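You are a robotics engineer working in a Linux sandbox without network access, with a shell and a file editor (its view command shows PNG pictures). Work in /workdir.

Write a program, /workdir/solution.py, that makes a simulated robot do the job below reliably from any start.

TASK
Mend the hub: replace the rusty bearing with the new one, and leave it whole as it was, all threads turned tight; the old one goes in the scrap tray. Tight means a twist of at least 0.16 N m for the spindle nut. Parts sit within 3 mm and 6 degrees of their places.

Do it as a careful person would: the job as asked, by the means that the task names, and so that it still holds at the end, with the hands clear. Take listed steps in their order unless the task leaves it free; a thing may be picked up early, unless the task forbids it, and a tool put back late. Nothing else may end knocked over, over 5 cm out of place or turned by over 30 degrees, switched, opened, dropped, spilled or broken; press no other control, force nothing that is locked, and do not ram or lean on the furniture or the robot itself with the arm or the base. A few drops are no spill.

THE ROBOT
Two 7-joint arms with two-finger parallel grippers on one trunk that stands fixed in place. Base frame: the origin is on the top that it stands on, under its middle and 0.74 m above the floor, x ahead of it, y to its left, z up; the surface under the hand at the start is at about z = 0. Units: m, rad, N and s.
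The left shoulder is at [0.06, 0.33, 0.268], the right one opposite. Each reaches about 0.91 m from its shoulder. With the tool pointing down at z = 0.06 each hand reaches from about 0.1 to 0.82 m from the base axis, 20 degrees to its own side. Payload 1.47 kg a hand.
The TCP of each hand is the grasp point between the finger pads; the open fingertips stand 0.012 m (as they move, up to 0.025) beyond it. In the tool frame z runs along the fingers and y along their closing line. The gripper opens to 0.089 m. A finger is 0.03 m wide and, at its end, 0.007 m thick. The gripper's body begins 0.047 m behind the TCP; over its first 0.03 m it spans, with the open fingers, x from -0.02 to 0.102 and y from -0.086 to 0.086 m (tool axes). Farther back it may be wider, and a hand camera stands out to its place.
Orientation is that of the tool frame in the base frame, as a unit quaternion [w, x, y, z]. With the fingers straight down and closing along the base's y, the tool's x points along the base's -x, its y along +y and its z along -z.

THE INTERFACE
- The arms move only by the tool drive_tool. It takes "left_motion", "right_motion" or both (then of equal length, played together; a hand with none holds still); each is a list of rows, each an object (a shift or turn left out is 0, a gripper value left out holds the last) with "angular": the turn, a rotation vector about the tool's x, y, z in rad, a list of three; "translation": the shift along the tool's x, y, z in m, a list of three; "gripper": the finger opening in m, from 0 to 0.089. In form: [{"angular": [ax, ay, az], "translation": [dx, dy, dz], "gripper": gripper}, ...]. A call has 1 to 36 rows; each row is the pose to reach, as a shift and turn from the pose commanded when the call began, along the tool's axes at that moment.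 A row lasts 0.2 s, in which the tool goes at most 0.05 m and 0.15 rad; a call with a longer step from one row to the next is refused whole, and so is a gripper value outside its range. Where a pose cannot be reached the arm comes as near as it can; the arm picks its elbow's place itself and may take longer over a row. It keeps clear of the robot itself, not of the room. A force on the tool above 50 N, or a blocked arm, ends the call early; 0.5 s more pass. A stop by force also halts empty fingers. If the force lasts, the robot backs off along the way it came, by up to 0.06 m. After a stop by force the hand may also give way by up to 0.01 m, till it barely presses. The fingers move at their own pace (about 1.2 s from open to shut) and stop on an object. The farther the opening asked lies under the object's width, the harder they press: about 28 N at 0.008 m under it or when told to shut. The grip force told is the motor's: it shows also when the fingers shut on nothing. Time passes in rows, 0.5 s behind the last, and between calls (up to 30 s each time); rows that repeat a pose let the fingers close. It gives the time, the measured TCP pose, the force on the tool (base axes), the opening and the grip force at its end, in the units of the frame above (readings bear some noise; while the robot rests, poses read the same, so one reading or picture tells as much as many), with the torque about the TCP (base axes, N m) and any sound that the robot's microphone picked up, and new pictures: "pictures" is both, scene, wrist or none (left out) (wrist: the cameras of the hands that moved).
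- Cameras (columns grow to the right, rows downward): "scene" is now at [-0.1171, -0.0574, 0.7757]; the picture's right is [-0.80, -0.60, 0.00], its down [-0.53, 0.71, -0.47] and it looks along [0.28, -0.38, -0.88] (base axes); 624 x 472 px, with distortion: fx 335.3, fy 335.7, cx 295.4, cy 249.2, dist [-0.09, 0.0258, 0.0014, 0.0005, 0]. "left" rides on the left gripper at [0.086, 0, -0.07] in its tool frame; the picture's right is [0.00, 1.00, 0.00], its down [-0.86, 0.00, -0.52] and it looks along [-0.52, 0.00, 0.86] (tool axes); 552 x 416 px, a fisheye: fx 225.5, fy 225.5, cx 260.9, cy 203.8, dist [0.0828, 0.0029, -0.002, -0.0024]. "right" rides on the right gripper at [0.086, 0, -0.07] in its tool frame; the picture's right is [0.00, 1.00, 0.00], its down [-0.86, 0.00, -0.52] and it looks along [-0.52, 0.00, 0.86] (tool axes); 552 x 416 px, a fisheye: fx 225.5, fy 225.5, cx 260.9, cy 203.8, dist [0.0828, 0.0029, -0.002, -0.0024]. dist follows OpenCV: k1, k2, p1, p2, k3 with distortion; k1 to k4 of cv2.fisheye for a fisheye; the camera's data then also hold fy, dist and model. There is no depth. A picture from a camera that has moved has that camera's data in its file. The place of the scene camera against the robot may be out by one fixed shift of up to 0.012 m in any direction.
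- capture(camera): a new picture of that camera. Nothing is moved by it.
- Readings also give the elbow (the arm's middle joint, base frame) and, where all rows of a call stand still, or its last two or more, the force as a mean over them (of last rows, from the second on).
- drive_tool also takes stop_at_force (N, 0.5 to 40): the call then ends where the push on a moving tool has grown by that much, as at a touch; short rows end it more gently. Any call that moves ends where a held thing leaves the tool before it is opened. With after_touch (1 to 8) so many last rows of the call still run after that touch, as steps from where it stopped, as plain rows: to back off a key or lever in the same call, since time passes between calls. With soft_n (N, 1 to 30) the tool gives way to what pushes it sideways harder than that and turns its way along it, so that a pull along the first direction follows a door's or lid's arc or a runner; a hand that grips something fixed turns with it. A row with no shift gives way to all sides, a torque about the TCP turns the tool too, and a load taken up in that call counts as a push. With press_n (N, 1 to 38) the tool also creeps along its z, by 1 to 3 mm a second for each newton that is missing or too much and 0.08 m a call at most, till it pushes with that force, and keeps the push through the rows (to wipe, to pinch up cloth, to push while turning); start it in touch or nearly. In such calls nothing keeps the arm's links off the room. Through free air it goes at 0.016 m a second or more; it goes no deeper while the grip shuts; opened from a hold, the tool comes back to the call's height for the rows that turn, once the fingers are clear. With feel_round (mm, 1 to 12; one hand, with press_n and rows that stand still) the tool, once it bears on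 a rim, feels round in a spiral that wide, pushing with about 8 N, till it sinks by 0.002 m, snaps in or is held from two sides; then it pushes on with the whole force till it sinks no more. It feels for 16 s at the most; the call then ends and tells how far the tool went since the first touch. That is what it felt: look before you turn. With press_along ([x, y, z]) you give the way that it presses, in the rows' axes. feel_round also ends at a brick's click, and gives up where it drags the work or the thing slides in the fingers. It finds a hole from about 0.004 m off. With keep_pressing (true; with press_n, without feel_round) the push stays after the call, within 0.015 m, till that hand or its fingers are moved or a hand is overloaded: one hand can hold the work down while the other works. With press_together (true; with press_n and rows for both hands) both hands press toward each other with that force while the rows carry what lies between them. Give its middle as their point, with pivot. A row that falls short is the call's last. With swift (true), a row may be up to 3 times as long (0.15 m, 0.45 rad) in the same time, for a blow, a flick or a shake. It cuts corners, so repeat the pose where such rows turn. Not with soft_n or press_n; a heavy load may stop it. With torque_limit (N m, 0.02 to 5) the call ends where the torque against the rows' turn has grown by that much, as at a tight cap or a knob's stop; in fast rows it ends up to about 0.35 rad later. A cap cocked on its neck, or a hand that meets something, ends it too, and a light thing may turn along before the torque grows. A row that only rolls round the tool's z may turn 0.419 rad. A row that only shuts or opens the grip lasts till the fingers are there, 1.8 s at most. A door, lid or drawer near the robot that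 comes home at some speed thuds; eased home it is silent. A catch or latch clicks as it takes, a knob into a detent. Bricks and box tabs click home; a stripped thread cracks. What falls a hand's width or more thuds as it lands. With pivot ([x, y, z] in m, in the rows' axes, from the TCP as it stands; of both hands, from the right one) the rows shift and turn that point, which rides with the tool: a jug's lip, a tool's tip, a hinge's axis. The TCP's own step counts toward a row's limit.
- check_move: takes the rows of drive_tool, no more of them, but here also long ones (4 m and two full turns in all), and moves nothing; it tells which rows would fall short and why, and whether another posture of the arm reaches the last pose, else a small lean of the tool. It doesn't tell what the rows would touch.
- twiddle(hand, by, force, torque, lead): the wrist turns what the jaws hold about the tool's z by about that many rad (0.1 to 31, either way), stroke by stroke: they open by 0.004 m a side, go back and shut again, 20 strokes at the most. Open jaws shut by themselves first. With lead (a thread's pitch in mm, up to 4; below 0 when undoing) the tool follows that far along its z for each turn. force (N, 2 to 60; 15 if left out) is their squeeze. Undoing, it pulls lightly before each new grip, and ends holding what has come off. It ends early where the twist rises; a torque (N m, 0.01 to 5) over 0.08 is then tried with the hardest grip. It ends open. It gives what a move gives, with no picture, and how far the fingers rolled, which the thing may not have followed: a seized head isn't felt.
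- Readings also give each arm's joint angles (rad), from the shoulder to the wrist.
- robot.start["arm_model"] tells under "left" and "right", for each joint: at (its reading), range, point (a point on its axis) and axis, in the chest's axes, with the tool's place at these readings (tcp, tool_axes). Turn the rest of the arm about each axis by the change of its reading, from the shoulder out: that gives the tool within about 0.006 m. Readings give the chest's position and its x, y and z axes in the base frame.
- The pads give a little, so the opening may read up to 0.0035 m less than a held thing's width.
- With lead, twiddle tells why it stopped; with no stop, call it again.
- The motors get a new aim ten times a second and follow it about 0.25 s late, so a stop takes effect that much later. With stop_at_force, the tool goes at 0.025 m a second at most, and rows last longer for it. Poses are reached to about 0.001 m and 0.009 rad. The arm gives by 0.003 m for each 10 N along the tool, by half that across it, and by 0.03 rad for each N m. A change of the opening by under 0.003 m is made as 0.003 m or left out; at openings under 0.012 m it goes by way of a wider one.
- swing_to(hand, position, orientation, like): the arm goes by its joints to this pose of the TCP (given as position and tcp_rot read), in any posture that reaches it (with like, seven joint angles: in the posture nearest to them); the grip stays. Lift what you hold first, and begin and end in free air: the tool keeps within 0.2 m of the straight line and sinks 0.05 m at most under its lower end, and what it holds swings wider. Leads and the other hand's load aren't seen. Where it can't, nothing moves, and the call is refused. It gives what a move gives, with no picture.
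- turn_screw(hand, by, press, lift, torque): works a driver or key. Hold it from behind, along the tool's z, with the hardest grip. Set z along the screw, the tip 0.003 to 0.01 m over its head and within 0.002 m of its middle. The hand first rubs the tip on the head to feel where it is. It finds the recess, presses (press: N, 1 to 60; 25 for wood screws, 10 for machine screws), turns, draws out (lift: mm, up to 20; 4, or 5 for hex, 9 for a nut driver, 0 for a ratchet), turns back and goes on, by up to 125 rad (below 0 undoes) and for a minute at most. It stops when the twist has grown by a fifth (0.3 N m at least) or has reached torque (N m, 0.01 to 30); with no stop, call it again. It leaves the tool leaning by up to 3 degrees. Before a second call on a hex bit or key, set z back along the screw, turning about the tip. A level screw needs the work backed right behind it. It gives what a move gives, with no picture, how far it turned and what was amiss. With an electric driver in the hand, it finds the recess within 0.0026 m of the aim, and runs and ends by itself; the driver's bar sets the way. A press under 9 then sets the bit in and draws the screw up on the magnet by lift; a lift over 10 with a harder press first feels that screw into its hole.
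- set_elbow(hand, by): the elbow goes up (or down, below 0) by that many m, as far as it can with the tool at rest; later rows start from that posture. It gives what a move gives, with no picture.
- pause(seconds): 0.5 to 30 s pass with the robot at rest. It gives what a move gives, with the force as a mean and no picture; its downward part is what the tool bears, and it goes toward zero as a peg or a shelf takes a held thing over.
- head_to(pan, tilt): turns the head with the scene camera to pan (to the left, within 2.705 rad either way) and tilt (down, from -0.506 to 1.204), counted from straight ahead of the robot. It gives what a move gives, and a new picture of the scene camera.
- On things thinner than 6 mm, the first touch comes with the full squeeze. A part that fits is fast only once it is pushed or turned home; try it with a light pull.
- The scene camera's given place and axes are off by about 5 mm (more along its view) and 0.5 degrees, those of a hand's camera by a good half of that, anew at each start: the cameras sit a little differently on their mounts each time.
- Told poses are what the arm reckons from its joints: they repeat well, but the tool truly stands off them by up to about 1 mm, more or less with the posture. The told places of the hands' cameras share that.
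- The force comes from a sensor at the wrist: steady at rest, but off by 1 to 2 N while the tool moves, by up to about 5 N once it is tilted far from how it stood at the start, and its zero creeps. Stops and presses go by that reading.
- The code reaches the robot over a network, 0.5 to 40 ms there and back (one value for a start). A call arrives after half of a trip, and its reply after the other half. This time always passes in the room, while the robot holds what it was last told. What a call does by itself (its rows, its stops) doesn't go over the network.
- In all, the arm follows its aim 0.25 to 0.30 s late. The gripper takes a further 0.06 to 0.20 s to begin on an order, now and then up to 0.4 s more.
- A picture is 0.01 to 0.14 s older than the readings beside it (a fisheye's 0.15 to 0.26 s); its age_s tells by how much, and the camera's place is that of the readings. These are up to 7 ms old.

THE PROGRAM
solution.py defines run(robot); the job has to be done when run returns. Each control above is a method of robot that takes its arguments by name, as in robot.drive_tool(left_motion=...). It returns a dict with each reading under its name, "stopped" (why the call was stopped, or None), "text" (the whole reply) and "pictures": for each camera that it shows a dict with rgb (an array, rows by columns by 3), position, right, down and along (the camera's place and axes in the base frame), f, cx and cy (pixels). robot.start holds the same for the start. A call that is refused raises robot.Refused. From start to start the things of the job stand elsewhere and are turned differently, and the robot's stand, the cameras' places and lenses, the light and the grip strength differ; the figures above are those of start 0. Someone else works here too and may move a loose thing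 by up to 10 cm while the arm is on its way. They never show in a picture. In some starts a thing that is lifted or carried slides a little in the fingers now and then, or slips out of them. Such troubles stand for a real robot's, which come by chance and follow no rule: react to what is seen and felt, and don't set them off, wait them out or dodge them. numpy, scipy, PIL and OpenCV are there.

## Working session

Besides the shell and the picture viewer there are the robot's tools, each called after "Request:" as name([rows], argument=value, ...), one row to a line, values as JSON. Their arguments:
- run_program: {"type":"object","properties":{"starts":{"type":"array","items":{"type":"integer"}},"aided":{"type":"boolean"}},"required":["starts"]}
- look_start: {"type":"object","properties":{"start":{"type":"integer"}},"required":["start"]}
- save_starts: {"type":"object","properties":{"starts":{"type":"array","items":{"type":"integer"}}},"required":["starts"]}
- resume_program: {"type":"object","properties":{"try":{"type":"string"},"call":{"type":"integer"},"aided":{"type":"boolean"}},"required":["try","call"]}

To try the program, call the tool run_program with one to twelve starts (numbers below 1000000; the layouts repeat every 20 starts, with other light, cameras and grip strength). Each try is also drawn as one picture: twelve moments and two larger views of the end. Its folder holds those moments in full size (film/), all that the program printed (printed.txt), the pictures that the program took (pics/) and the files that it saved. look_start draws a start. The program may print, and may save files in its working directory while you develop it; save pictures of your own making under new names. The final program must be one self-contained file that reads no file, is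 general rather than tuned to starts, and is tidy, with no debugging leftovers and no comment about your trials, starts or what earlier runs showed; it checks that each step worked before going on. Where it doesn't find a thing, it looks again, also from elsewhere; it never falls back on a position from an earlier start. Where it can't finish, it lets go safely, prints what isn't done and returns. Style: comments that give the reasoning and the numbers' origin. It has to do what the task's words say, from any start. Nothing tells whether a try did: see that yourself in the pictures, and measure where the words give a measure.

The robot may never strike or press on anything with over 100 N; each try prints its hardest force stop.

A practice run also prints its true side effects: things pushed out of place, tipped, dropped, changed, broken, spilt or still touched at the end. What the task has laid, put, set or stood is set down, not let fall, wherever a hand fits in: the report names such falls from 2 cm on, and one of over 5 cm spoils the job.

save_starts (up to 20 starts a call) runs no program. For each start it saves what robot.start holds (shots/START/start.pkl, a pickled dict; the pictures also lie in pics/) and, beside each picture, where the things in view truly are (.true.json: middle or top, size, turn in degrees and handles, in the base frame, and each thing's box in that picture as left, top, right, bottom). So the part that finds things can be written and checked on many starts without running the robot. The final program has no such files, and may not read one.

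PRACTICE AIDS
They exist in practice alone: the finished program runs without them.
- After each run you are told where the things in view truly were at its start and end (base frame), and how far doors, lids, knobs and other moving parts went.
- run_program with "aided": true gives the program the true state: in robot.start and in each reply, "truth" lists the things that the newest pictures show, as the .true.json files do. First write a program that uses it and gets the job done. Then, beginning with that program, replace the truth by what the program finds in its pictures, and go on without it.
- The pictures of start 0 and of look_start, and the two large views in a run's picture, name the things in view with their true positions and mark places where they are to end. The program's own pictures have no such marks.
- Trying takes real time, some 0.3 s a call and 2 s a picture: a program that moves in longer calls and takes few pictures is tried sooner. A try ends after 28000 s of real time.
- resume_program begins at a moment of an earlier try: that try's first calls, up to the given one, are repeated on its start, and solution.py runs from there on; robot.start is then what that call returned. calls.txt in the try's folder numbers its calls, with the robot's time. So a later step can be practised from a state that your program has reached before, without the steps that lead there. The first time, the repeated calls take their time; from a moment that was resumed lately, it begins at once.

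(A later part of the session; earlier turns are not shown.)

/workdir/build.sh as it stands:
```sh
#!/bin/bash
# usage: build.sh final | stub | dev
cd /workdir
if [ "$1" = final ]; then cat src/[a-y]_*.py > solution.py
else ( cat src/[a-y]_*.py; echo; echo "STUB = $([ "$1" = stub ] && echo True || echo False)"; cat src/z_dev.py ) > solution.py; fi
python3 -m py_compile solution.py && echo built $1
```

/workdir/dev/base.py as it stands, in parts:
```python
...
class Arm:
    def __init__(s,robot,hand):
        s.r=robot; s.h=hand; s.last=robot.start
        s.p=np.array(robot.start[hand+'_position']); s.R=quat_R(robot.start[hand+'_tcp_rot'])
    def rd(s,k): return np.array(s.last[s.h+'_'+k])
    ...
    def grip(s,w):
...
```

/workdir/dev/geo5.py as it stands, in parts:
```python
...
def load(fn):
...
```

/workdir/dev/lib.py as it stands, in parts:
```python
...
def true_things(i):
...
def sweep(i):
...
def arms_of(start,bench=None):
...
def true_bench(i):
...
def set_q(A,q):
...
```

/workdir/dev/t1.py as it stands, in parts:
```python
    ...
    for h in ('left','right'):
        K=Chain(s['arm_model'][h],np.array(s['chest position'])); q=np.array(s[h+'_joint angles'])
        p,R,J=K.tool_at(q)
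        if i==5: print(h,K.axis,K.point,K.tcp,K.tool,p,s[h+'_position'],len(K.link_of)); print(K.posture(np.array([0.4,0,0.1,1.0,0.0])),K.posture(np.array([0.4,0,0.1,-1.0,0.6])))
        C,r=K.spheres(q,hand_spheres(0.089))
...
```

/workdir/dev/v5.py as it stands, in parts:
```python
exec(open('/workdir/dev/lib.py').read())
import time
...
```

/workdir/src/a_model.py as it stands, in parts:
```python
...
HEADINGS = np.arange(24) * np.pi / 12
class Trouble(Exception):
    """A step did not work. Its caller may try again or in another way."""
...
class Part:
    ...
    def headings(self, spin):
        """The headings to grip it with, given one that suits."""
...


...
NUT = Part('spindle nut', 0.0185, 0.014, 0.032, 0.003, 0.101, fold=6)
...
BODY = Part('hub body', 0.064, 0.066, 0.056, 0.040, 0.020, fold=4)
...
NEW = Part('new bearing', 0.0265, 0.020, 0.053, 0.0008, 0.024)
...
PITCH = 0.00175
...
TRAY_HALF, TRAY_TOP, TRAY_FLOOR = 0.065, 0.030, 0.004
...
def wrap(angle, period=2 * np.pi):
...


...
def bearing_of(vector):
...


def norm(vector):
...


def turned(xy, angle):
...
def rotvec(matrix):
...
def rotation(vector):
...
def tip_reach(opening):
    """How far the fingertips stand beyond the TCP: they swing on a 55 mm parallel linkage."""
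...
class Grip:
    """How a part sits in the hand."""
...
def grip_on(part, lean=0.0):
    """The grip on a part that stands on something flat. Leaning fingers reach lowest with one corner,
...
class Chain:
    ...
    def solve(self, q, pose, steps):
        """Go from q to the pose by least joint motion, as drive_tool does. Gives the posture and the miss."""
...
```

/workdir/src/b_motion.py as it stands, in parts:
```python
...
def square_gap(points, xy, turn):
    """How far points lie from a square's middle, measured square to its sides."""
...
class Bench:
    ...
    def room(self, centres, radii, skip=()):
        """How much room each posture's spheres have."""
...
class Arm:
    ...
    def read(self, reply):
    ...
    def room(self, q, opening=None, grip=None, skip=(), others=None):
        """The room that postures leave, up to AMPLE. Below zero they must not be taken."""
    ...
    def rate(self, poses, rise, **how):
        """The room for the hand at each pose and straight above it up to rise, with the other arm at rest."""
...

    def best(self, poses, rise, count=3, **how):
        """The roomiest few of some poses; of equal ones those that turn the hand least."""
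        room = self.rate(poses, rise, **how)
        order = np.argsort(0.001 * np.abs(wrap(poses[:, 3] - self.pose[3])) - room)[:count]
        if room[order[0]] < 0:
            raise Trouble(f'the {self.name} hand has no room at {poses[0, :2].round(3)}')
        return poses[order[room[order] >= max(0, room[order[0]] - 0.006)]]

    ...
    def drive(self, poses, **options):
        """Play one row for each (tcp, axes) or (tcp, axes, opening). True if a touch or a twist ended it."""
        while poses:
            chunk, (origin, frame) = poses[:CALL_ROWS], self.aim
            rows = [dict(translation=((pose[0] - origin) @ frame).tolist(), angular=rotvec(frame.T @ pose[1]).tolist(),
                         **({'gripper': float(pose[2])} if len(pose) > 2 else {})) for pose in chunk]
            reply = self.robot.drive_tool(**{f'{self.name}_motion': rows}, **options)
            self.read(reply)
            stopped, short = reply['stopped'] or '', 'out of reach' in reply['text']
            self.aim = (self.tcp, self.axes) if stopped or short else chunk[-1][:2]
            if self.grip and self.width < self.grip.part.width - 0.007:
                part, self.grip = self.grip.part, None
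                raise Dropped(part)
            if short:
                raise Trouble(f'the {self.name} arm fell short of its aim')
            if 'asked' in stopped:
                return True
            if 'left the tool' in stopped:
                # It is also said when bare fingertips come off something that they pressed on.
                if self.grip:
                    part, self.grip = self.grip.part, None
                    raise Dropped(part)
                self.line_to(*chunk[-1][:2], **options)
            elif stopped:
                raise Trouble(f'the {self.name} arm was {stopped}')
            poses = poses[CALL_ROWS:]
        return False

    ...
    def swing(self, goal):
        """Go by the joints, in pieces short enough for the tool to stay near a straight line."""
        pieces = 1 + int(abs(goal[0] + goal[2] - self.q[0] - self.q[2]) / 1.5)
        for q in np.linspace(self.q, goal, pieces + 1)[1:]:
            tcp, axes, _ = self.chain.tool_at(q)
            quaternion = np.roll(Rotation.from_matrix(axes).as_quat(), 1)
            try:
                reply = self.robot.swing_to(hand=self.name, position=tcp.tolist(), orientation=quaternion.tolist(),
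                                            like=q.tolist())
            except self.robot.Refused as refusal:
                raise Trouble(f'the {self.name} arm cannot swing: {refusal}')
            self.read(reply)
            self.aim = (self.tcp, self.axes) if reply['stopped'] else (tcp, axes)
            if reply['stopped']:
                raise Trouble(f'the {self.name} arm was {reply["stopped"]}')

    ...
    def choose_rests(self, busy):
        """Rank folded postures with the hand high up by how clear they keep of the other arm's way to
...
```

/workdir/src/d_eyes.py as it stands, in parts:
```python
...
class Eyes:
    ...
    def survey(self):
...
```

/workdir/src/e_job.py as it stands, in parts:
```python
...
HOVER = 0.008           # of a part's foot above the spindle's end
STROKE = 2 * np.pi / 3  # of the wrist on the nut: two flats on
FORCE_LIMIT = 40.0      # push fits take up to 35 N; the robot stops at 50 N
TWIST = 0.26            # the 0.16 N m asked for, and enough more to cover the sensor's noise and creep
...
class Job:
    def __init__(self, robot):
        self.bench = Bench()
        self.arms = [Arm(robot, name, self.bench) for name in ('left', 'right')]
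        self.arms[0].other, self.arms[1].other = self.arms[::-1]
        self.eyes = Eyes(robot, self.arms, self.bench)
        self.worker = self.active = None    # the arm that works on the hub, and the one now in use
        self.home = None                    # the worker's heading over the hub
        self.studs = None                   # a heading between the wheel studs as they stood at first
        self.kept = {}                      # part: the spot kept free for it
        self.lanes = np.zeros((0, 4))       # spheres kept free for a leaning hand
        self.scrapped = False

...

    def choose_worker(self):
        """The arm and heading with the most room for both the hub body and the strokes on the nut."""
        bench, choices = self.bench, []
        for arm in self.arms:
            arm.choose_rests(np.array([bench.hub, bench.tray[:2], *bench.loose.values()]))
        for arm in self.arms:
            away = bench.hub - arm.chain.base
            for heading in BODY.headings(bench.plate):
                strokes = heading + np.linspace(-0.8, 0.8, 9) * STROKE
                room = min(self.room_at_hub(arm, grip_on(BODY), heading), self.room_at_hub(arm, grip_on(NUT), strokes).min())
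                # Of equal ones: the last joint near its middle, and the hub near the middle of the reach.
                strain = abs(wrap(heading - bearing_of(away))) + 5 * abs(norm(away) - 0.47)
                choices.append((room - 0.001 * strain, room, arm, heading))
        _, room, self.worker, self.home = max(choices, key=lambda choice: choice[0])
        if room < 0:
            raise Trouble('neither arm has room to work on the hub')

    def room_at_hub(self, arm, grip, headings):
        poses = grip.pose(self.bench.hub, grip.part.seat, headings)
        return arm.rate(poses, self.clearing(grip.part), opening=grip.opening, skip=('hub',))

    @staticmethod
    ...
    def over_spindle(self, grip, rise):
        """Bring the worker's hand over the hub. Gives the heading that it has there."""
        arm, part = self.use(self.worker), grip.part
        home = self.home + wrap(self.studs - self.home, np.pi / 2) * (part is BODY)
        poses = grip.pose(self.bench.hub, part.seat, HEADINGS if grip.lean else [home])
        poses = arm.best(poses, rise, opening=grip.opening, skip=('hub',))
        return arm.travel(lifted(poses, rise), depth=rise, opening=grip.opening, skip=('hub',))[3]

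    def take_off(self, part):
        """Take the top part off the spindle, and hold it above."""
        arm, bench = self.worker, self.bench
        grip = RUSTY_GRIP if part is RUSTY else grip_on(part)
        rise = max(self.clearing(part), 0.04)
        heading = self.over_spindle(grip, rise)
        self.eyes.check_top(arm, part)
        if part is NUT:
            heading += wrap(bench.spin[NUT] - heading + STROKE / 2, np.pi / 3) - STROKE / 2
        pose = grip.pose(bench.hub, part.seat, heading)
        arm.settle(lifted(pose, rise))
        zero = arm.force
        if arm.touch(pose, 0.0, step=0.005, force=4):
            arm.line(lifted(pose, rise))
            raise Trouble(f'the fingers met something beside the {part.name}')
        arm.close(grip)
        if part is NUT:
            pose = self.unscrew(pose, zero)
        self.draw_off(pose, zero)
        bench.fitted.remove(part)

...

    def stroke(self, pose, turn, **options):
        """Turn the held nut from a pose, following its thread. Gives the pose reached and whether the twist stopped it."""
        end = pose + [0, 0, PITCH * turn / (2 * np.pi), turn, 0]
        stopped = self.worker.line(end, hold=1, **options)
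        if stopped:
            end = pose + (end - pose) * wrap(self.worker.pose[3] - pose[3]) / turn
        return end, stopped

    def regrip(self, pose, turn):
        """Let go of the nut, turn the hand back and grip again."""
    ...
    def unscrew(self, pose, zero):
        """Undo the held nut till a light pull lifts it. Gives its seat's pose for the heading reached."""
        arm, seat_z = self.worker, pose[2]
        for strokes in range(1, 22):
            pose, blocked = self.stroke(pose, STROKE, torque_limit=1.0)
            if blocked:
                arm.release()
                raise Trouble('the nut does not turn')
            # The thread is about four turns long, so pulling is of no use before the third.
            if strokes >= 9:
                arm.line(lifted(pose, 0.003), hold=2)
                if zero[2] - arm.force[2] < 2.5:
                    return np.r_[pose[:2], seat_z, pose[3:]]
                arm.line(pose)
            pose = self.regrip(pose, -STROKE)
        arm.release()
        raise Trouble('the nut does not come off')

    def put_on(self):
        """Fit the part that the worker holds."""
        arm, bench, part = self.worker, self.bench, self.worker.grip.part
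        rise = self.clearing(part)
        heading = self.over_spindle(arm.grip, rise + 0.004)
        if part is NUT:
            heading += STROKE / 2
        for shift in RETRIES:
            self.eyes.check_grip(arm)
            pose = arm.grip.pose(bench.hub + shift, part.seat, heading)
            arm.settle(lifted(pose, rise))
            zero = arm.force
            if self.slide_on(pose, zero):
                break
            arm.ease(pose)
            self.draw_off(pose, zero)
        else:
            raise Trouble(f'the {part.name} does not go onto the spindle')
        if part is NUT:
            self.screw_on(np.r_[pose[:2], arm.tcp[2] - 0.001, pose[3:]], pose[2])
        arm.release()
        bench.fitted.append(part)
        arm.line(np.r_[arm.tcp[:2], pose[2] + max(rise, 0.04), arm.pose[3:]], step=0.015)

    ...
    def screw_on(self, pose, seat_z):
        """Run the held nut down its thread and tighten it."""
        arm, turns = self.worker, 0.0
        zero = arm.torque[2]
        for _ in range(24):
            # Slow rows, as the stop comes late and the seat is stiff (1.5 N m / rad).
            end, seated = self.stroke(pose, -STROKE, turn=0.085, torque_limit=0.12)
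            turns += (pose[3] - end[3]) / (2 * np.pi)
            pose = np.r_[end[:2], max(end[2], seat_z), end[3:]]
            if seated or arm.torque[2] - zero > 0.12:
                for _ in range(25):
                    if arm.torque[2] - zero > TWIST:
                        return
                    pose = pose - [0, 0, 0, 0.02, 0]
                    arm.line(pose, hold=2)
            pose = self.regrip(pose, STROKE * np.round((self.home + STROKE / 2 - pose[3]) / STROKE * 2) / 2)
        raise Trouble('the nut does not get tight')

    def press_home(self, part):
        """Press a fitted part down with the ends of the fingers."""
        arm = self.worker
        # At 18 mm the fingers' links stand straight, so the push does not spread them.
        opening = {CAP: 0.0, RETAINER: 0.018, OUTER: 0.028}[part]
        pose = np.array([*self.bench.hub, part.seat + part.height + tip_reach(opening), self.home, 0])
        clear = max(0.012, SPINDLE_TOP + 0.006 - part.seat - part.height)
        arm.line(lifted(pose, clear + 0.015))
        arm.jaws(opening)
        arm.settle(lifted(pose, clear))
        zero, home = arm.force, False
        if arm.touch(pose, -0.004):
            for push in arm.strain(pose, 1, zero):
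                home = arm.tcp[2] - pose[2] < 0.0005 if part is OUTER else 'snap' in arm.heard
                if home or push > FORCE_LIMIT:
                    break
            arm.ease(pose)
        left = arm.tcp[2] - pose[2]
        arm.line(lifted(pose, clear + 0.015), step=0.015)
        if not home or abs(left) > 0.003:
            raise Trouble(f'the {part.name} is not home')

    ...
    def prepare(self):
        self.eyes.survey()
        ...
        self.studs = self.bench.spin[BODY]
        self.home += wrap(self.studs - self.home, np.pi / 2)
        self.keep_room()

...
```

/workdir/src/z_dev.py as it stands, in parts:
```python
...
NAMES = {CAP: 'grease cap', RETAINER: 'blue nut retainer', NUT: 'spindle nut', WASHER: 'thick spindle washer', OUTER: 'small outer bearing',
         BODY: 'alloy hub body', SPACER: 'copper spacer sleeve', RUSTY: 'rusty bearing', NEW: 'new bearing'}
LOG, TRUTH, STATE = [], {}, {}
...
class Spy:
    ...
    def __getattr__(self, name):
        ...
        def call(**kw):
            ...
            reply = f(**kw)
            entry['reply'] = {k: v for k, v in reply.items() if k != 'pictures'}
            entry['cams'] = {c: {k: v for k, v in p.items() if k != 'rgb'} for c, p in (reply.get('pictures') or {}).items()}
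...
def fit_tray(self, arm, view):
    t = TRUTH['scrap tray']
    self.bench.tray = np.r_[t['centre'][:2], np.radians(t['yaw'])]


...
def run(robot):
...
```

```bash
cd /workdir; cat > dev/mock.py <<'EOF'
"""Kinematic stand-in for the robot, to try the planning offline. usage: mock.py layouts..."""
exec(open('/workdir/dev/lib.py').read())
STUB=True
exec(compile(open('/workdir/src/z_dev.py').read(),'dev','exec'),globals())
class Refused(Exception): pass
class Mock:
    Refused=Refused
    def __init__(s,i,shake=None):
        s.d=sweep(i); s.start=s.d['start']; s.T=T=true_things(i); s.b=b=true_bench(i); s.clock=0; s.heads=0
        b.plate=np.radians(T['alloy hub body']['yaw'])
        s.A=dict(zip(('left','right'),arms_of(s.start,b)))
        s.foot={p:np.r_[b.hub,p.seat] for p in b.fitted}; s.foot[NEW]=np.r_[b.loose[NEW],0]
        s.yaw={p:b.plate for p in s.foot}; s.nut=4.4*2*np.pi; s.held={}; s.F={n:np.zeros(3) for n in s.A}; s.Tq={n:np.zeros(3) for n in s.A}
        s.worst=(1,'')
    def reply(s,stopped=None,text=''):
        r=dict(stopped=stopped,text=text,clock=round(s.clock,1),pictures={})
        for n,a in s.A.items():
            r.update({n+'_position':a.tcp.tolist(),n+'_tcp_rot':np.roll(Rotation.from_matrix(a.axes).as_quat(),1).tolist(),n+'_force':s.F[n].tolist(),n+'_torque':s.Tq[n].tolist(),n+'_grip_width':a.width,n+'_joint angles':a.q.tolist()})
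        return r
    def truth(s):
        return [dict(name=NAMES[p],centre=(f+[0,0,p.height/2]).tolist(),yaw=np.degrees(s.yaw[p]),tilt=0) for p,f in s.foot.items()]+[s.T['scrap tray']]
    def head_to(s,pan,tilt):
        r=s.reply(); r['pictures']=s.d['sweep'][int(round(pan/0.75))+2]['pictures']; r['truth']=s.truth(); return r
    def capture(s,camera):
        r=s.reply(); r['pictures']={camera:s.start['pictures'][camera]}; r['truth']=s.truth(); return r
    def check(s,a,what):
        near=norm(a.tcp[:2]-s.b.hub)<0.05
        skip=('hub',)*bool(near)+tuple(p for p,xy in s.b.loose.items() if norm(xy-a.tcp[:2])<0.04)
        r=float(a.room(a.q,skip=skip,grip=a.grip))
        if r<s.worst[0]: s.worst=(r,f"{STATE.get('step')} {LOG[-1]['where']} {what}")
    def swing_to(s,hand,position,orientation,like):
        a=s.A[hand]
        for q in np.linspace(a.q,like,12): set_q(a,q); s.check(a,'swing')
        s.clock+=3; return s.reply()
    def support(s,p,xy):
        if norm(xy-s.b.hub)<0.006: return p.seat+(min(s.nut,4*2*np.pi)/2/np.pi*PITCH if p is NUT else 0)
        return TRAY_FLOOR if square_gap(xy,s.b.tray[:2],s.b.tray[2])<0.06 else 0
    def drive_tool(s,left_motion=None,right_motion=None,stop_at_force=None,torque_limit=None,**kw):
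        n='left' if left_motion else 'right'; a=s.A[n]; rows=left_motion or right_motion; o,R=a.aim; text=''; stopped=None
        assert len(rows)<=36
        pp,pR=o,R
        for row in rows:
            p,X=o+R@row['translation'],R@rotation(row['angular'])
            assert norm(p-pp)<0.0501 and norm(rotvec(pR.T@X))<0.1501,('long row',norm(p-pp),norm(rotvec(pR.T@X)))
            s.clock+=max(0.2,norm(p-pp)/0.025 if stop_at_force else 0); pp,pR=p,X; h0=a.pose[3]
            pose=np.array([*p,bearing_of(X[:,1])+np.pi/2,np.arcsin(-X[2,0])]); turn=wrap(pose[3]-h0)
            low=tip_reach(a.width)*np.cos(pose[4])+0.015*np.sin(pose[4]); high=9; s.Tq[n]=np.zeros(3); top=None
            if n in s.held:
                part,foot=s.held[n]; f=p+X@foot; on=norm(f[:2]-s.b.hub)<0.006
                if part is NUT and on and s.foot[NUT][2]<0.1105:
                    s.nut=min(s.nut+turn,4.4*2*np.pi); s.Tq[n][2]=max(0,-s.nut)*1.5
                    if s.nut<3.99*2*np.pi: high=s.support(part,f[:2])-(X@foot)[2]
                    if torque_limit and s.Tq[n][2]>torque_limit: stopped='the torque asked'
                low=max(low,s.support(part,f[:2])-(X@foot)[2])
            elif norm(p[:2]-s.b.hub)<0.006 and s.b.fitted and a.width<s.b.fitted[-1].width-0.005:
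                top=s.b.fitted[-1]; low=top.seat+top.height+tip_reach(a.width)
            z=np.clip(p[2],low,max(low,high)); s.F[n]=np.array([0,0,(z-p[2])/0.0005]); pose[2]=z
            if top and s.F[n][2]>20: text='heard: snap'
            q,miss=a.chain.solve(a.q,pose,6); set_q(a,q); a.aim=p,X
            if miss>0.002: text='out of reach'; a.aim=a.tcp,a.axes; break
            if n in s.held: s.foot[part]=a.tcp+a.axes@foot; s.yaw[part]+=turn
            if 'gripper' in row:
                g=row['gripper']; assert 0<=g<=0.089,g
                s.clock+=0.6*(len(rows)==1)
                if n in s.held and g>part.width:
                    del s.held[n]; f=s.foot[part]; sup=s.support(part,f[:2]); a.grip=None
                    if f[2]-sup>0.012: print('FALL',part.name,f[2]-sup)
                    f[2]=sup
                    if norm(f[:2]-s.b.hub)<0.006: s.b.fitted.append(part)
                    else: s.b.loose[part]=f[:2].copy()
                elif n not in s.held:
                    tip=a.tcp+a.axes[:,2]*0.02
                    for c in s.b.fitted[-1:]+list(s.b.loose):
                        f=s.foot[c]
                        if norm(f[:2]-tip[:2])<0.02 and f[2]-0.012<tip[2]<f[2]+c.height and g<c.width<a.width:
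                            s.held[n]=(c,(f-a.tcp)@a.axes); a.grip=Grip(c,pose[4],tuple(s.held[n][1]),0.07)
                            s.b.loose.pop(c) if c in s.b.loose else s.b.fitted.remove(c); break
                a.width=s.held[n][0].width-0.001 if n in s.held else g
            s.check(a,'drive')
            if stop_at_force and abs(s.F[n][2])>0.01: s.F[n]=np.sign(s.F[n])*stop_at_force; stopped='the force asked'
            if stopped: a.aim=a.tcp,a.axes; break
        s.clock+=0.5
        return s.reply(stopped,text)
if __name__=='__main__':
    for i in map(int,sys.argv[1:]):
        LOG.clear(); TRUTH.clear(); STATE.clear(); STATE['mock']=True; t=time.time()
        m=Mock(i); print('---',i); run(m); j=STATE['job']
        print('  worker',j.worker and j.worker.name,'worst %.4f'%m.worst[0],m.worst[1],'swings',sum(e['call']=='swing_to' for e in LOG),'picks',sum('pick' in e['where'] and 'close' in e['where'] for e in LOG),'%.0fs'%(time.time()-t),flush=True)
EOF
export OMP_NUM_THREADS=1 OPENBLAS_NUM_THREADS=1; timeout 500 python3 dev/mock.py 0 1 2>&1 | tail -40
```

```text
--- 0
  off new bearing [-9. -1.] tilt 0
Traceback (most recent call last):
  File "dev", line 111, in run
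  File "sol", line 1344, in run
  File "dev", line 103, in attempt
  File "sol", line 1328, in attempt
  File "sol", line 1312, in refit
  File "sol", line 1225, in put_on
  File "sol", line 1257, in screw_on
TypeError: Job.stroke() got multiple values for argument 'turn'

calls 243 clock 458.7 cpu 13 step refit spindle nut
  worker left worst -0.0022 scrap ['attempt', 'scrap', 'set_down', 'release', 'jaws', 'drive'] drive swings 2 picks 6 12s
--- 1
Trying again: neither arm has room to work on the hub.
Giving up: neither arm has room to work on the hub. Not done: find the hub, the new bearing and the tray; take off the grease cap; take off the nut retainer; take off the spindle nut; take off the washer; take off the outer bearing; take off the hub body; take off the spacer; put the rusty bearing in the tray; fit the new bearing; fit the spacer; fit the hub body; fit the outer bearing; fit the washer; fit the spindle nut; fit the nut retainer; fit the grease cap; take the hands away.
calls 5 clock 0 cpu 15 step prepare
  worker right worst 1.0000  swings 0 picks 0 2s
```

```bash
cd /workdir; python3 - <<'EOF'
s=open('src/e_job.py').read()
s=s.replace('''    def stroke(self, pose, turn, **options):''','''    def stroke(self, pose, angle, **options):''')
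s=s.replace("end = pose + [0, 0, PITCH * turn / (2 * np.pi), turn, 0]","end = pose + [0, 0, PITCH * angle / (2 * np.pi), angle, 0]")
s=s.replace("wrap(self.worker.pose[3] - pose[3]) / turn","wrap(self.worker.pose[3] - pose[3]) / angle")
open('src/e_job.py','w').write(s)
EOF
cat > dev/p2.py <<'EOF'
exec(open('/workdir/dev/mock.py').read().split("if __name__")[0])
for i in map(int,sys.argv[1:]):
    m=Mock(i); j=Job(m); j.eyes.survey(); b=j.bench
    print(i,'leaf err',(turned(b.leaflet[:2]-m.b.leaflet[:2],-b.leaflet[2])*1000).round(),np.degrees(wrap(b.leaflet[2]-m.b.leaflet[2])).round(1),'hub',b.hub.round(3),'fence',(b.fence-b.edges))
    for arm in j.arms: arm.choose_rests(np.array([b.hub, b.tray[:2], *b.loose.values()]))
    for arm in j.arms:
        H=HEADINGS+b.plate
        print(' ',arm.name[0],'body',bar(j.room_at_hub(arm,grip_on(BODY),H)),'nut',bar(j.room_at_hub(arm,grip_on(NUT),H)), 'away %.0f'%np.degrees(wrap(bearing_of(b.hub-arm.chain.base)-b.plate)))
EOF
export OMP_NUM_THREADS=1 OPENBLAS_NUM_THREADS=1; python3 dev/p2.py $(seq 0 19)
```

```text
0 leaf err [9. 4.] 2.0 hub [ 0.23  -0.154] fence [0.  0.2 0.2 0.2]
  l body ######+..+############## nut ######+..+############## away -71
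  r body ........................ nut ++++++++++++++...+++++++ away 46
1 leaf err [ 6. -2.] 0.0 hub [0.125 0.195] fence [0.2 0.2 0.2 0. ]
  l body ........................ nut ........................ away -64
  r body ######+...######+..+#### nut ######+...######+..+#### away 83
2 leaf err [ 5. -2.] 1.0 hub [ 0.227 -0.153] fence [0.  0.2 0.2 0.2]
  l body ######+..+############## nut ######+..+############## away -71
  r body ........................ nut +++++++++++++++..+++++++ away 47
3 leaf err [ 9. 12.] -3.0 hub [ 0.194 -0.16 ] fence [0.  0.2 0.2 0.2]
  l body ###+..+################# nut ###+..+################# away -115
  r body ........................ nut ........................ away 12
4 leaf err [6. 7.] -1.0 hub [0.181 0.198] fence [0.2 0.2 0.2 0. ]
  l body ........................ nut ........................ away -47
  r body ################+..##### nut ################+..##### away 77
5 leaf err [ 4. -4.] 0.0 hub [0.175 0.095] fence [0.2 0.2 0.2 0. ]
  l body +++++++..+++++++++++++++ nut +++++++..+++++++++++++++ away -64
  r body ################...##### nut ################...##### away 75
6 leaf err [-0.  8.] -2.0 hub [ 0.191 -0.167] fence [0.  0.2 0.2 0.2]
  l body ##+..+################## nut ##+..+################## away -125
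  r body ........................ nut ........................ away 1
7 leaf err [ 6. -0.] 2.0 hub [0.548 0.081] fence [0.2 0.2 0.2 0. ]
  l body #########+..############ nut #########+..############ away -27
  r body #############+..+####### nut #############+..+####### away 40
8 leaf err [-3.  0.] -1.0 hub [ 0.2   -0.175] fence [0.  0.2 0.2 0.2]
  l body ##+..+################## nut ##+..+################## away -125
  r body ........................ nut ........................ away -2
9 leaf err [ 4. -6.] 0.0 hub [ 0.27 -0.24] fence [0.  0.2 0.2 0.2]
  l body ###...################## nut ###...################## away -120
  r body ........................ nut ........................ away -27
10 leaf err [2. 4.] 2.0 hub [ 0.193 -0.163] fence [0.  0.2 0.2 0.2]
  l body ##+..+################## nut ##+..+################## away -125
  r body ........................ nut ........................ away 2
11 leaf err [ 3. -1.] 1.0 hub [0.22  0.245] fence [0.2 0.2 0.2 0. ]
  l body ........................ nut ........................ away -28
  r body ################...##### nut ################...##### away 74
12 leaf err [ 4. -6.] 1.0 hub [ 0.27  -0.238] fence [0.  0.2 0.2 0.2]
  l body ###+..+################# nut ###+..+################# away -110
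  r body ........................ nut ........................ away -16
13 leaf err [3. 7.] 1.0 hub [0.121 0.148] fence [0.  0.2 0.2 0.2]
  l body ........................ nut ........................ away -72
  r body ################+..+#### nut ################+..+#### away 83
14 leaf err [ 2. -5.] -1.0 hub [ 0.201 -0.174] fence [0.  0.2 0.2 0.2]
  l body ###+..+################# nut ###+..+################# away -114
  r body ........................ nut ........................ away 8
15 leaf err [12. -5.] -2.0 hub [ 0.274 -0.239] fence [0.  0.2 0.2 0.2]
  l body ###+..+################# nut ###+..+################# away -109
  r body ........................ nut ........................ away -17
16 leaf err [2. 2.] -2.0 hub [ 0.198 -0.24 ] fence [0.  0.2 0.2 0.2]
  l body ###+..#####++########### nut ###+..#####++########### away -116
  r body ........................ nut ........................ away -7
17 leaf err [ 2. -4.] 1.0 hub [0.175 0.09 ] fence [0.2 0.2 0.2 0. ]
  l body +++++++..+++++++++++++++ nut +++++++..+++++++++++++++ away -69
  r body ###############+..+##### nut ###############+..+##### away 70
18 leaf err [ 4. -4.] 1.0 hub [ 0.268 -0.243] fence [0.  0.2 0.2 0.2]
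  l body ###+..+################# nut ###+..+################# away -110
  r body ........................ nut ........................ away -17
19 leaf err [ 6. -5.] 0.0 hub [ 0.2   -0.173] fence [0.  0.2 0.2 0.2]
  l body ###+..+################# nut ###+..+################# away -114
  r body ........................ nut ........................ away 8
```

```bash
cd /workdir; python3 - <<'EOF'
s=open('src/e_job.py').read()
a=s.index('    def choose_worker'); b=s.index('    def room_at_hub')
s=s[:a]+'''    def choose_worker(self):
        """The arm with the most room at the hub, and the middle and length of its strokes on the nut."""
        bench, choices = self.bench, []
        for arm in self.arms:
            arm.choose_rests(np.array([bench.hub, bench.tray[:2], *bench.loose.values()]))
        for arm in self.arms:
            away = bench.hub - arm.chain.base
            body = self.room_at_hub(arm, grip_on(BODY), BODY.headings(bench.plate)).max()
            nut = self.room_at_hub(arm, grip_on(NUT), HEADINGS)
            for flats in 2, 1:
                # To either side, in steps of 15 degrees: half a stroke, and up to 30 degrees to meet the flats.
                span = 2 * flats + 2
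                for heading, room in zip(HEADINGS, np.min([np.roll(nut, k) for k in range(-span, span + 1)], 0)):
                    # Of equal ones: long strokes, the last joint and the reach near their middles.
                    strain = abs(wrap(heading - bearing_of(away))) + 5 * abs(norm(away) - 0.47) - 5 * flats
                    choices.append((min(room, body) - 0.001 * strain, min(room, body), arm, heading, flats * np.pi / 3))
        _, room, self.worker, self.home, self.sweep = max(choices, key=lambda choice: (choice[1] >= 0, choice[0]))
        if room < 0:
            raise Trouble('neither arm has room to work on the hub')

'''+s[b:]
s=s.replace("STROKE = 2 * np.pi / 3  # of the wrist on the nut: two flats on\n","")
s=s.replace("""        self.home = None                    # the worker's heading over the hub
""","""        self.home = self.sweep = None       # the worker's heading over the hub, and its stroke on the nut
""")
s=s.replace('''        home = self.home + wrap(self.studs - self.home, np.pi / 2) * (part is BODY)
        poses = grip.pose(self.bench.hub, part.seat, HEADINGS if grip.lean else [home])
        poses = arm.best(poses, rise, opening=grip.opening, skip=('hub',))
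''','''        poses = grip.pose(self.bench.hub, part.seat, [self.home] if part is NUT else part.headings(self.studs))
        poses = arm.best(poses, rise, near=self.home, opening=grip.opening, skip=('hub',))
''')
s=s.replace("heading += wrap(bench.spin[NUT] - heading + STROKE / 2, np.pi / 3) - STROKE / 2","heading += wrap(bench.spin[NUT] - heading + self.sweep / 2, np.pi / 3) - self.sweep / 2")
s=s.replace('''        for strokes in range(1, 22):
            pose, blocked = self.stroke(pose, STROKE, torque_limit=1.0)
''','''        for turns in np.arange(self.sweep, 7 * 2 * np.pi, self.sweep) / (2 * np.pi):
            pose, blocked = self.stroke(pose, self.sweep, torque_limit=1.0)
''').replace("if strokes >= 9:","if turns > 2.9:").replace("self.regrip(pose, -STROKE)","self.regrip(pose, -self.sweep)")
s=s.replace("heading += STROKE / 2","heading += self.sweep / 2")
s=s.replace('''        arm, turns = self.worker, 0.0
        zero = arm.torque[2]
        for _ in range(24):
''','''        arm = self.worker
        zero = arm.torque[2]
        for _ in np.arange(0, 8 * 2 * np.pi, self.sweep):
''').replace("self.stroke(pose, -STROKE, turn","self.stroke(pose, -self.sweep, turn").replace("            turns += (pose[3] - end[3]) / (2 * np.pi)\n","")
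s=s.replace("pose = self.regrip(pose, STROKE * np.round((self.home + STROKE / 2 - pose[3]) / STROKE * 2) / 2)","back = wrap(self.home - pose[3]) + self.sweep / 2\n            pose = self.regrip(pose, back - wrap(back, np.pi / 3))")
s=s.replace("        self.home += wrap(self.studs - self.home, np.pi / 2)\n","")
open('src/e_job.py','w').write(s)
s=open('src/b_motion.py').read()
s=s.replace('''    def best(self, poses, rise, count=3, **how):
        """The roomiest few of some poses; of equal ones those that turn the hand least."""
        room = self.rate(poses, rise, **how)
        order = np.argsort(0.001 * np.abs(wrap(poses[:, 3] - self.pose[3])) - room)[:count]
''','''    def best(self, poses, rise, near=None, **how):
        """The three roomiest of some poses; of equal ones those nearest to a heading, or to the present one."""
        room = self.rate(poses, rise, **how)
        order = np.argsort(0.001 * np.abs(wrap(poses[:, 3] - (self.pose[3] if near is None else near))) - room)[:3]
''')
open('src/b_motion.py','w').write(s)
EOF
grep -n STROKE src/*.py; export OMP_NUM_THREADS=1 OPENBLAS_NUM_THREADS=1; (timeout 560 python3 dev/mock.py $(seq 0 9) > /tmp/a.txt 2>&1 &  timeout 560 python3 dev/mock.py $(seq 10 19) > /tmp/b.txt 2>&1; wait); cat /tmp/a.txt /tmp/b.txt | grep -v "^  off" | cut -c1-190 | sed 's/Not done.*//'
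```

```text
--- 0
The hub is mended.
calls 355 clock 695.5 cpu 15 step <lambda>
  worker left worst -0.0022 scrap ['attempt', 'scrap', 'set_down', 'release', 'jaws', 'drive'] drive swings 4 picks 8 15s
--- 1
The hub is mended.
calls 438 clock 808.2 cpu 32 step <lambda>
  worker right worst 0.0004 scrap ['attempt', 'scrap', 'set_down', 'release', 'jaws', 'drive'] drive swings 5 picks 8 17s
--- 2
The hub is mended.
calls 355 clock 709.0 cpu 49 step <lambda>
  worker left worst -0.0032 refit spindle nut ['attempt', 'refit', 'fetch', 'pick', 'travel', 'drive'] drive swings 8 picks 8 18s
--- 3
The hub is mended.
calls 371 clock 751.3 cpu 70 step <lambda>
  worker left worst 0.0032 scrap ['attempt', 'scrap', 'park', 'set_down', 'touch', 'line', 'line_to', 'drive'] drive swings 8 picks 9 21s
--- 4
The hub is mended.
calls 353 clock 691.5 cpu 86 step <lambda>
  worker right worst -0.0013 scrap ['attempt', 'scrap', 'set_down', 'release', 'jaws', 'drive'] drive swings 4 picks 8 16s
--- 5
The hub is mended.
calls 355 clock 691.3 cpu 101 step <lambda>
  worker right worst -0.0012 scrap ['attempt', 'scrap', 'set_down', 'release', 'jaws', 'drive'] drive swings 7 picks 8 15s
--- 6
Trying again: the left hand finds no clear way to [ 0.34  -0.439  0.121].
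Giving up: the left hand finds no clear way to [ 0.34  -0.439  0.121]. 
calls 146 clock 302.5 cpu 115 step scrap
  worker left worst 0.0093 prepare ['attempt', 'prepare', 'use', 'rest', 'swing'] swing swings 4 picks 0 14s
--- 7
The hub is mended.
calls 356 clock 711.1 cpu 131 step <lambda>
  worker left worst 0.0023 scrap ['attempt', 'scrap', 'set_down', 'release', 'jaws', 'drive'] drive swings 7 picks 8 16s
--- 8
Trying again: the left hand finds no clear way to [ 0.196 -0.165  0.169].
Giving up: the left hand finds no clear way to [ 0.196 -0.165  0.169]. 
calls 45 clock 75.5 cpu 139 step strip spindle nut
  worker left worst 0.0093 strip nut retainer ['attempt', 'strip', 'park', 'travel', 'drive'] drive swings 3 picks 0 8s
--- 9
The hub is mended.
calls 375 clock 771.2 cpu 158 step <lambda>
  worker left worst 0.0002 refit hub body ['attempt', 'refit', 'put_on', 'over_spindle', 'travel', 'drive'] drive swings 13 picks 9 19s
--- 10
Trying again: the left hand finds no clear way to [ 0.196 -0.165  0.158].
Giving up: the left hand finds no clear way to [ 0.196 -0.165  0.158]. 
calls 105 clock 209.9 cpu 12 step strip outer bearing
  worker left worst 0.0039 strip washer ['attempt', 'strip', 'park', 'travel', 'drive'] drive swings 5 picks 0 12s
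--- 11
Trying again: the right hand finds no clear way to [0.272 0.355 0.077].
Giving up: the right hand finds no clear way to [0.272 0.355 0.077]. 
calls 113 clock 230.5 cpu 20 step strip outer bearing
  worker right worst 0.0093 prepare ['attempt', 'prepare', 'use', 'rest', 'swing'] swing swings 6 picks 0 9s
--- 12
The hub is mended.
calls 373 clock 756.8 cpu 43 step <lambda>
  worker left worst 0.0072 strip washer ['attempt', 'strip', 'park', 'travel', 'drive'] drive swings 11 picks 9 22s
--- 13
Trying again: the right hand has no room at [ 0.097 -0.036].
Giving up: the right hand has no room at [ 0.097 -0.036]. 
calls 161 clock 324.6 cpu 57 step refit new bearing
  worker right worst 0.0006 scrap ['attempt', 'scrap', 'set_down', 'release', 'jaws', 'drive'] drive swings 6 picks 0 15s
--- 14
Trying again: the left hand finds no clear way to [ 0.216 -0.37   0.07 ].
Giving up: the left hand finds no clear way to [ 0.216 -0.37   0.07 ]. 
calls 26 clock 35.8 cpu 63 step strip grease cap
  worker left worst 0.0093 prepare ['attempt', 'prepare', 'use', 'rest', 'swing'] swing swings 2 picks 0 6s
--- 15
The hub is mended.
calls 384 clock 804.6 cpu 89 step <lambda>
  worker left worst -0.0087 refit new bearing ['attempt', 'refit', 'put_on', 'over_spindle', 'travel', 'drive'] drive swings 17 picks 9 26s
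--- 16
The hub is mended.
calls 375 clock 758.0 cpu 114 step <lambda>
  worker left worst 0.0018 strip outer bearing ['attempt', 'strip', 'park', 'travel', 'drive'] drive swings 13 picks 9 26s
--- 17
The hub is mended.
calls 352 clock 686.9 cpu 129 step <lambda>
  worker right worst -0.0019 scrap ['attempt', 'scrap', 'set_down', 'release', 'jaws', 'drive'] drive swings 4 picks 8 15s
--- 18
Trying again: the left hand finds no clear way to [ 0.632 -0.081  0.076].
Giving up: the left hand finds no clear way to [ 0.632 -0.081  0.076]. 
calls 135 clock 288.2 cpu 143 step strip spacer
  worker left worst 0.0093 prepare ['attempt', 'prepare', 'use', 'rest', 'swing'] swing swings 5 picks 0 15s
--- 19
The hub is mended.
calls 361 clock 737.3 cpu 163 step <lambda>
  worker left worst -0.0032 refit spindle nut ['attempt', 'refit', 'fetch', 'pick', 'travel', 'drive'] drive swings 12 picks 8 20s
```

```bash
cd /workdir; ./build.sh stub
```

```text
built stub
```

Request:
run_program(starts=[0,4,7,17], aided=true)

```text
start 0: the program ran to its end; ended at 390 s after 209 calls; force stops 0; side effects: th worn is still touched; picture: runs/022_start0/film.png
truly, at the start (base frame, m): new bearing middle [0.094, -0.178, 0.01], turned -148.0 degrees; alloy hub body middle [0.222, -0.155, 0.053], turned -90.0 degrees; grease cap middle [0.222, -0.155, 0.102], turned -90.0 degrees; scrap tray top [0.258, -0.426, 0.004], turned -82.0 degrees; trailer hub leaflet middle [0.538, -0.085, 0.133], turned -88.0 degrees; scrap tray middle [0.258, -0.426, 0.015], turned -82.0 degrees
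truly, at the end (base frame, m): new bearing middle [0.094, -0.178, 0.01], turned -148.0 degrees; copper spacer sleeve middle [0.107, -0.075, 0.015], turned -105.0 degrees; alloy hub body middle [0.212, 0.03, 0.033], turned -90.0 degrees; small outer bearing middle [0.33, -0.091, 0.011], turned 18.0 degrees; thick spindle washer middle [0.017, -0.152, 0.003], turned -75.0 degrees; spindle nut middle [0.347, -0.014, 0.007], turned -90.0 degrees; blue nut retainer middle [0.272, -0.285, 0.007], turned -135.0 degrees; grease cap middle [0.361, -0.255, 0.028], turned -88.0 degrees; rusty bearing middle [0.128, -0.213, 0.11], turned -21.0 degrees; scrap tray top [0.258, -0.426, 0.004], turned -82.0 degrees; scrap tray middle [0.258, -0.426, 0.015], turned -82.0 degrees; trailer hub leaflet middle [0.538, -0.085, 0.133], turned -88.0 degrees
Trying again: the left arm fell short of its aim.
Giving up: the left arm fell short of its aim. Not done: put the rusty bearing in the tray; fit the new bearing; fit the spacer; fit the hub body; fit the outer bearing; fit the washer; fit the spindle nut; fit the nut retainer; fit the grease cap; take the hands away.
calls 209 clock 389.9 cpu 8 step scrap

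start 4: the program ran to its end; ended at 31 s after 14 calls; force stops 0; side effects: none; picture: runs/022_start4/film.png
truly, at the start (base frame, m): new bearing middle [0.133, 0.016, 0.01], turned -144.0 degrees; alloy hub body middle [0.172, 0.195, 0.053], turned -90.0 degrees; grease cap middle [0.172, 0.195, 0.102], turned -90.0 degrees; scrap tray top [0.137, -0.122, 0.004], turned -103.0 degrees; trailer hub leaflet middle [0.48, 0.238, 0.133], turned -73.0 degrees; scrap tray middle [0.137, -0.122, 0.015], turned -103.0 degrees
truly, at the end (base frame, m): new bearing middle [0.133, 0.016, 0.01], turned -144.0 degrees; alloy hub body middle [0.172, 0.195, 0.053], turned -90.0 degrees; grease cap middle [0.172, 0.195, 0.102], turned -90.0 degrees; scrap tray top [0.137, -0.122, 0.004], turned -103.0 degrees; trailer hub leaflet middle [0.48, 0.238, 0.133], turned -73.0 degrees; scrap tray middle [0.137, -0.122, 0.015], turned -103.0 degrees
Trying again: the right arm fell short of its aim.
Giving up: the right arm fell short of its aim. Not done: find the hub, the new bearing and the tray; take off the grease cap; take off the nut retainer; take off the spindle nut; take off the washer; take off the outer bearing; take off the hub body; take off the spacer; put the rusty bearing in the tray; fit the new bearing; fit the spacer; fit the hub body; fit the outer bearing; fit the washer; fit the spindle nut; fit the nut retainer; fit the grease cap; take the hands away.
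calls 14 clock 31.1 cpu 3 step prepare

start 7: the program ran to its end; ended at 872 s after 478 calls; force stops 0; side effects: none; picture: runs/022_start7/film.png
truly, at the start (base frame, m): new bearing middle [0.537, 0.219, 0.01], turned 134.0 degrees; alloy hub body middle [0.545, 0.078, 0.053], turned 180.0 degrees; grease cap middle [0.545, 0.078, 0.102], turned 180.0 degrees; scrap tray top [0.265, 0.137, 0.004], turned -146.0 degrees; scrap tray middle [0.265, 0.137, 0.015], turned -146.0 degrees; trailer hub leaflet middle [0.669, -0.194, 0.133], turned -160.0 degrees
truly, at the end (base frame, m): alloy hub body middle [0.545, 0.077, 0.053], turned 90.0 degrees; small outer bearing middle [0.545, 0.078, 0.084], turned -177.0 degrees; thick spindle washer middle [0.545, 0.078, 0.098], turned -179.0 degrees; blue nut retainer middle [0.545, 0.078, 0.111], turned 136.0 degrees; grease cap middle [0.545, 0.077, 0.102], turned -177.0 degrees; rusty bearing middle [0.263, 0.143, 0.014], turned 75.0 degrees; scrap tray top [0.265, 0.137, 0.004], turned -146.0 degrees
  off new bearing [-14. -10.] tilt 0
The hub is mended.
calls 478 clock 871.8 cpu 14 step <lambda>

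start 17: the program ran to its end; ended at 972 s after 582 calls; force stops 0; side effects: th hub is still touched; picture: runs/022_start17/film.png
truly, at the start (base frame, m): new bearing middle [0.13, -0.024, 0.01], turned 119.0 degrees; alloy hub body middle [0.172, 0.095, 0.053], turned -90.0 degrees; grease cap middle [0.172, 0.095, 0.102], turned -90.0 degrees; scrap tray top [0.199, -0.19, 0.004], turned -54.0 degrees; trailer hub leaflet middle [0.514, 0.081, 0.133], turned -83.0 degrees; scrap tray middle [0.199, -0.19, 0.015], turned -54.0 degrees
truly, at the end (base frame, m): new bearing middle [0.175, 0.094, 0.132], turned 135.0 degrees; copper spacer sleeve middle [0.175, 0.093, 0.156], turned -112.0 degrees; alloy hub body middle [0.175, 0.092, 0.154], turned -90.0 degrees; small outer bearing middle [0.163, 0.219, 0.011], turned -93.0 degrees; thick spindle washer middle [0.327, -0.094, 0.003], turned -89.0 degrees; spindle nut middle [0.282, 0.161, 0.007], turned 166.0 degrees; blue nut retainer middle [0.327, 0.009, 0.007], turned -90.0 degrees; grease cap middle [0.027, 0.161, 0.028], turned -136.0 degrees; rusty bearing middle [0.196, -0.195, 0.014], turned 54.0 degrees; scrap tray top [0.199, -0.19, 0.004], turned -54.0 degrees; scrap tray middle [0.199, -0.19, 0.015], turned -54.0 degrees; trailer hub leaflet middle [0.514, 0.081, 0.133], turned -83.0 degrees
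  in hand hub body [ 1.4 -0.2 -0. ] tilt 4
  in hand hub body [-1.3 -0.7  0.6] tilt 3
  in hand hub body [0.9 0.2 1.4] tilt 3
  in hand hub body [1.5 0.6 2.2] tilt 5
Trying again: the hub body does not go onto the spindle.
Giving up: the hub body does not go onto the spindle. Not done: fit the hub body; fit the outer bearing; fit the washer; fit the spindle nut; fit the nut retainer; fit the grease cap; take the hands away.
calls 582 clock 971.9 cpu 12 step refit hub body
```

```bash
cd /workdir; cat > dev/log.py <<'EOF'
"""usage: log.py run_dir from to [filter]"""
import pickle,sys,glob,numpy as np
from scipy.spatial.transform import Rotation
d=glob.glob(f'/workdir/runs/*{sys.argv[1]}')[-1]; D=pickle.load(open(d+'/log.pkl','rb')); L=D['log']
def f(v,k=1,n=1): return '['+' '.join(f'{x*k:.{n}f}' for x in v)+']'
if len(sys.argv)==2:
    last=None; out=[]
    for i,e in enumerate(L,1):
        if e['step']!=last: out.append(f"{i}:{e['step']}"); last=e['step']
    print(', '.join(out)); sys.exit()
a,b=int(sys.argv[2]),int(sys.argv[3]); flt=sys.argv[4] if len(sys.argv)>4 else ''
for i,e in enumerate(L,1):
    if not a<=i<=b: continue
    w='>'.join(x for x in e['where'] if x not in('attempt','drive','line','line_to','call','strip','refit','look','jaws'))
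    if flt and not any(x in w for x in flt.split(',')): continue
    r=e.get('reply')
    if r is None: print(i,w,'REFUSED',e['kw']); continue
    kw=e['kw']; h=kw.get('hand') or kw.get('camera') or ('left' if 'left_motion' in kw else 'right')
    if e['call']=='capture' or e['call']=='head_to': print(i,w,e['call']); continue
    R=Rotation.from_quat(np.roll(r[h+'_tcp_rot'],-1)).as_matrix()
    known=('clock','left_','right_','chest','head')
    t=[l for l in r['text'].split('\n') if not l.startswith(known) and 'joints allow' not in l and 'stops so far' not in l and not l.startswith('stopped in')]
    st=r['stopped'] or ''
    print(i,w[-34:],h[0],f(r[h+'_position'],1000),'h%.0f l%.0f'%(np.degrees(np.arctan2(R[1,1],R[0,1]))+90,np.degrees(np.arcsin(-R[2,0]))),'F',f(r[h+'_force']),'Tz %.2f'%r[h+'_torque'][2],'w%.1f'%(r[h+'_grip_width']*1000),'STOP' if 'asked' in st else st[:70],' '.join(t)[:int(sys.argv[5]) if len(sys.argv)>5 else 120], f(r[h+'_joint angles'],1,2) if len(sys.argv)>6 else '')
EOF
python3 dev/log.py 022_start0 206 209 "" 600 q; python3 dev/log.py 022_start4 6 14 "" 600 q;  python3 dev/log.py 022_start17
```

```text
206 scrap>take_off>draw_off>strain l [222.2 -163.2 60.9] h-90 l35 F [0.3 -0.5 -1.3] Tz 0.04 w52.7   [1.12 0.90 0.32 1.23 -0.35 1.67 -0.09]
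207 scrap>take_off>draw_off>touch l [221.9 -162.7 140.3] h270 l36 F [0.6 -0.7 -1.6] Tz 0.05 w52.7   [1.13 0.82 0.33 1.13 -0.33 1.84 -0.12]
208 scrap>travel>straighten>swing l [160.0 -36.4 419.7] h-75 l0 F [0.1 -0.1 -1.6] Tz 0.00 w52.7   [1.31 -0.28 -0.01 1.78 -0.00 1.65 0.00]
209 scrap>travel l [130.1 -214.5 120.8] h-21 l15 F [0.0 0.2 -1.4] Tz 0.00 w52.7  left hand out of reach, approached as far as the arm can: row 23 (row 23: the arm would meet the other arm; short by 0.018 m and 0.105 rad) [1.36 0.48 0.00 1.70 0.24 1.12 0.87]
6 prepare>use>rest>travel l [376.2 540.0 419.8] h34 l0 F [-0.1 0.0 0.0] Tz -0.01 w88.9   [-0.52 -0.28 -0.05 1.78 -0.01 1.65 0.02]
7 prepare>use>rest>swing l [154.4 701.7 506.2] h77 l0 F [-0.2 0.1 0.2] Tz -0.01 w88.9   [-1.59 -0.14 0.26 1.36 -0.01 1.92 0.01]
8 prepare>use>rest>swing l [-123.3 642.3 576.6] h120 l-0 F [0.1 -0.1 -0.1] Tz -0.01 w88.9   [-2.38 0.00 0.28 0.95 0.00 2.19 -0.01]
9 prepare>locate_hub>travel r [175.7 200.5 169.8] h45 l0 F [0.1 -0.4 -0.2] Tz 0.00 w88.9   [1.27 0.30 0.10 1.83 -0.04 1.01 0.60]
10 prepare>locate_hub>settle r [175.8 200.3 169.9] h45 l-0 F [0.4 -0.2 0.1] Tz -0.01 w88.9   [1.26 0.30 0.10 1.84 -0.04 1.01 0.60]
11 prepare>locate_hub>settle r [176.8 200.1 169.8] h45 l-0 F [0.2 -0.4 0.0] Tz 0.00 w88.9   [1.26 0.30 0.10 1.83 -0.04 1.01 0.59]
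12 prepare>locate_hub>settle r [176.7 200.0 169.8] h45 l-0 F [0.3 -0.2 0.2] Tz -0.01 w88.9   [1.26 0.30 0.10 1.84 -0.04 1.01 0.59]
13 prepare>locate_hub capture
14 prepare>locate_hub>travel r [173.0 196.0 170.3] h119 l-0 F [0.0 -0.4 -0.1] Tz -0.01 w88.9  right hand out of reach, approached as far as the arm can: row 10 (row 10: the arm would meet the other arm; short by 0.0 m and 0.07 rad) [1.10 0.29 0.28 1.86 -0.09 1.00 -0.65]
1:prepare, 22:strip grease cap, 41:strip nut retainer, 60:strip spindle nut, 125:strip washer, 138:strip outer bearing, 164:strip hub body, 178:strip spacer, 192:scrap, 214:refit new bearing, 282:refit spacer, 300:refit hub body
```

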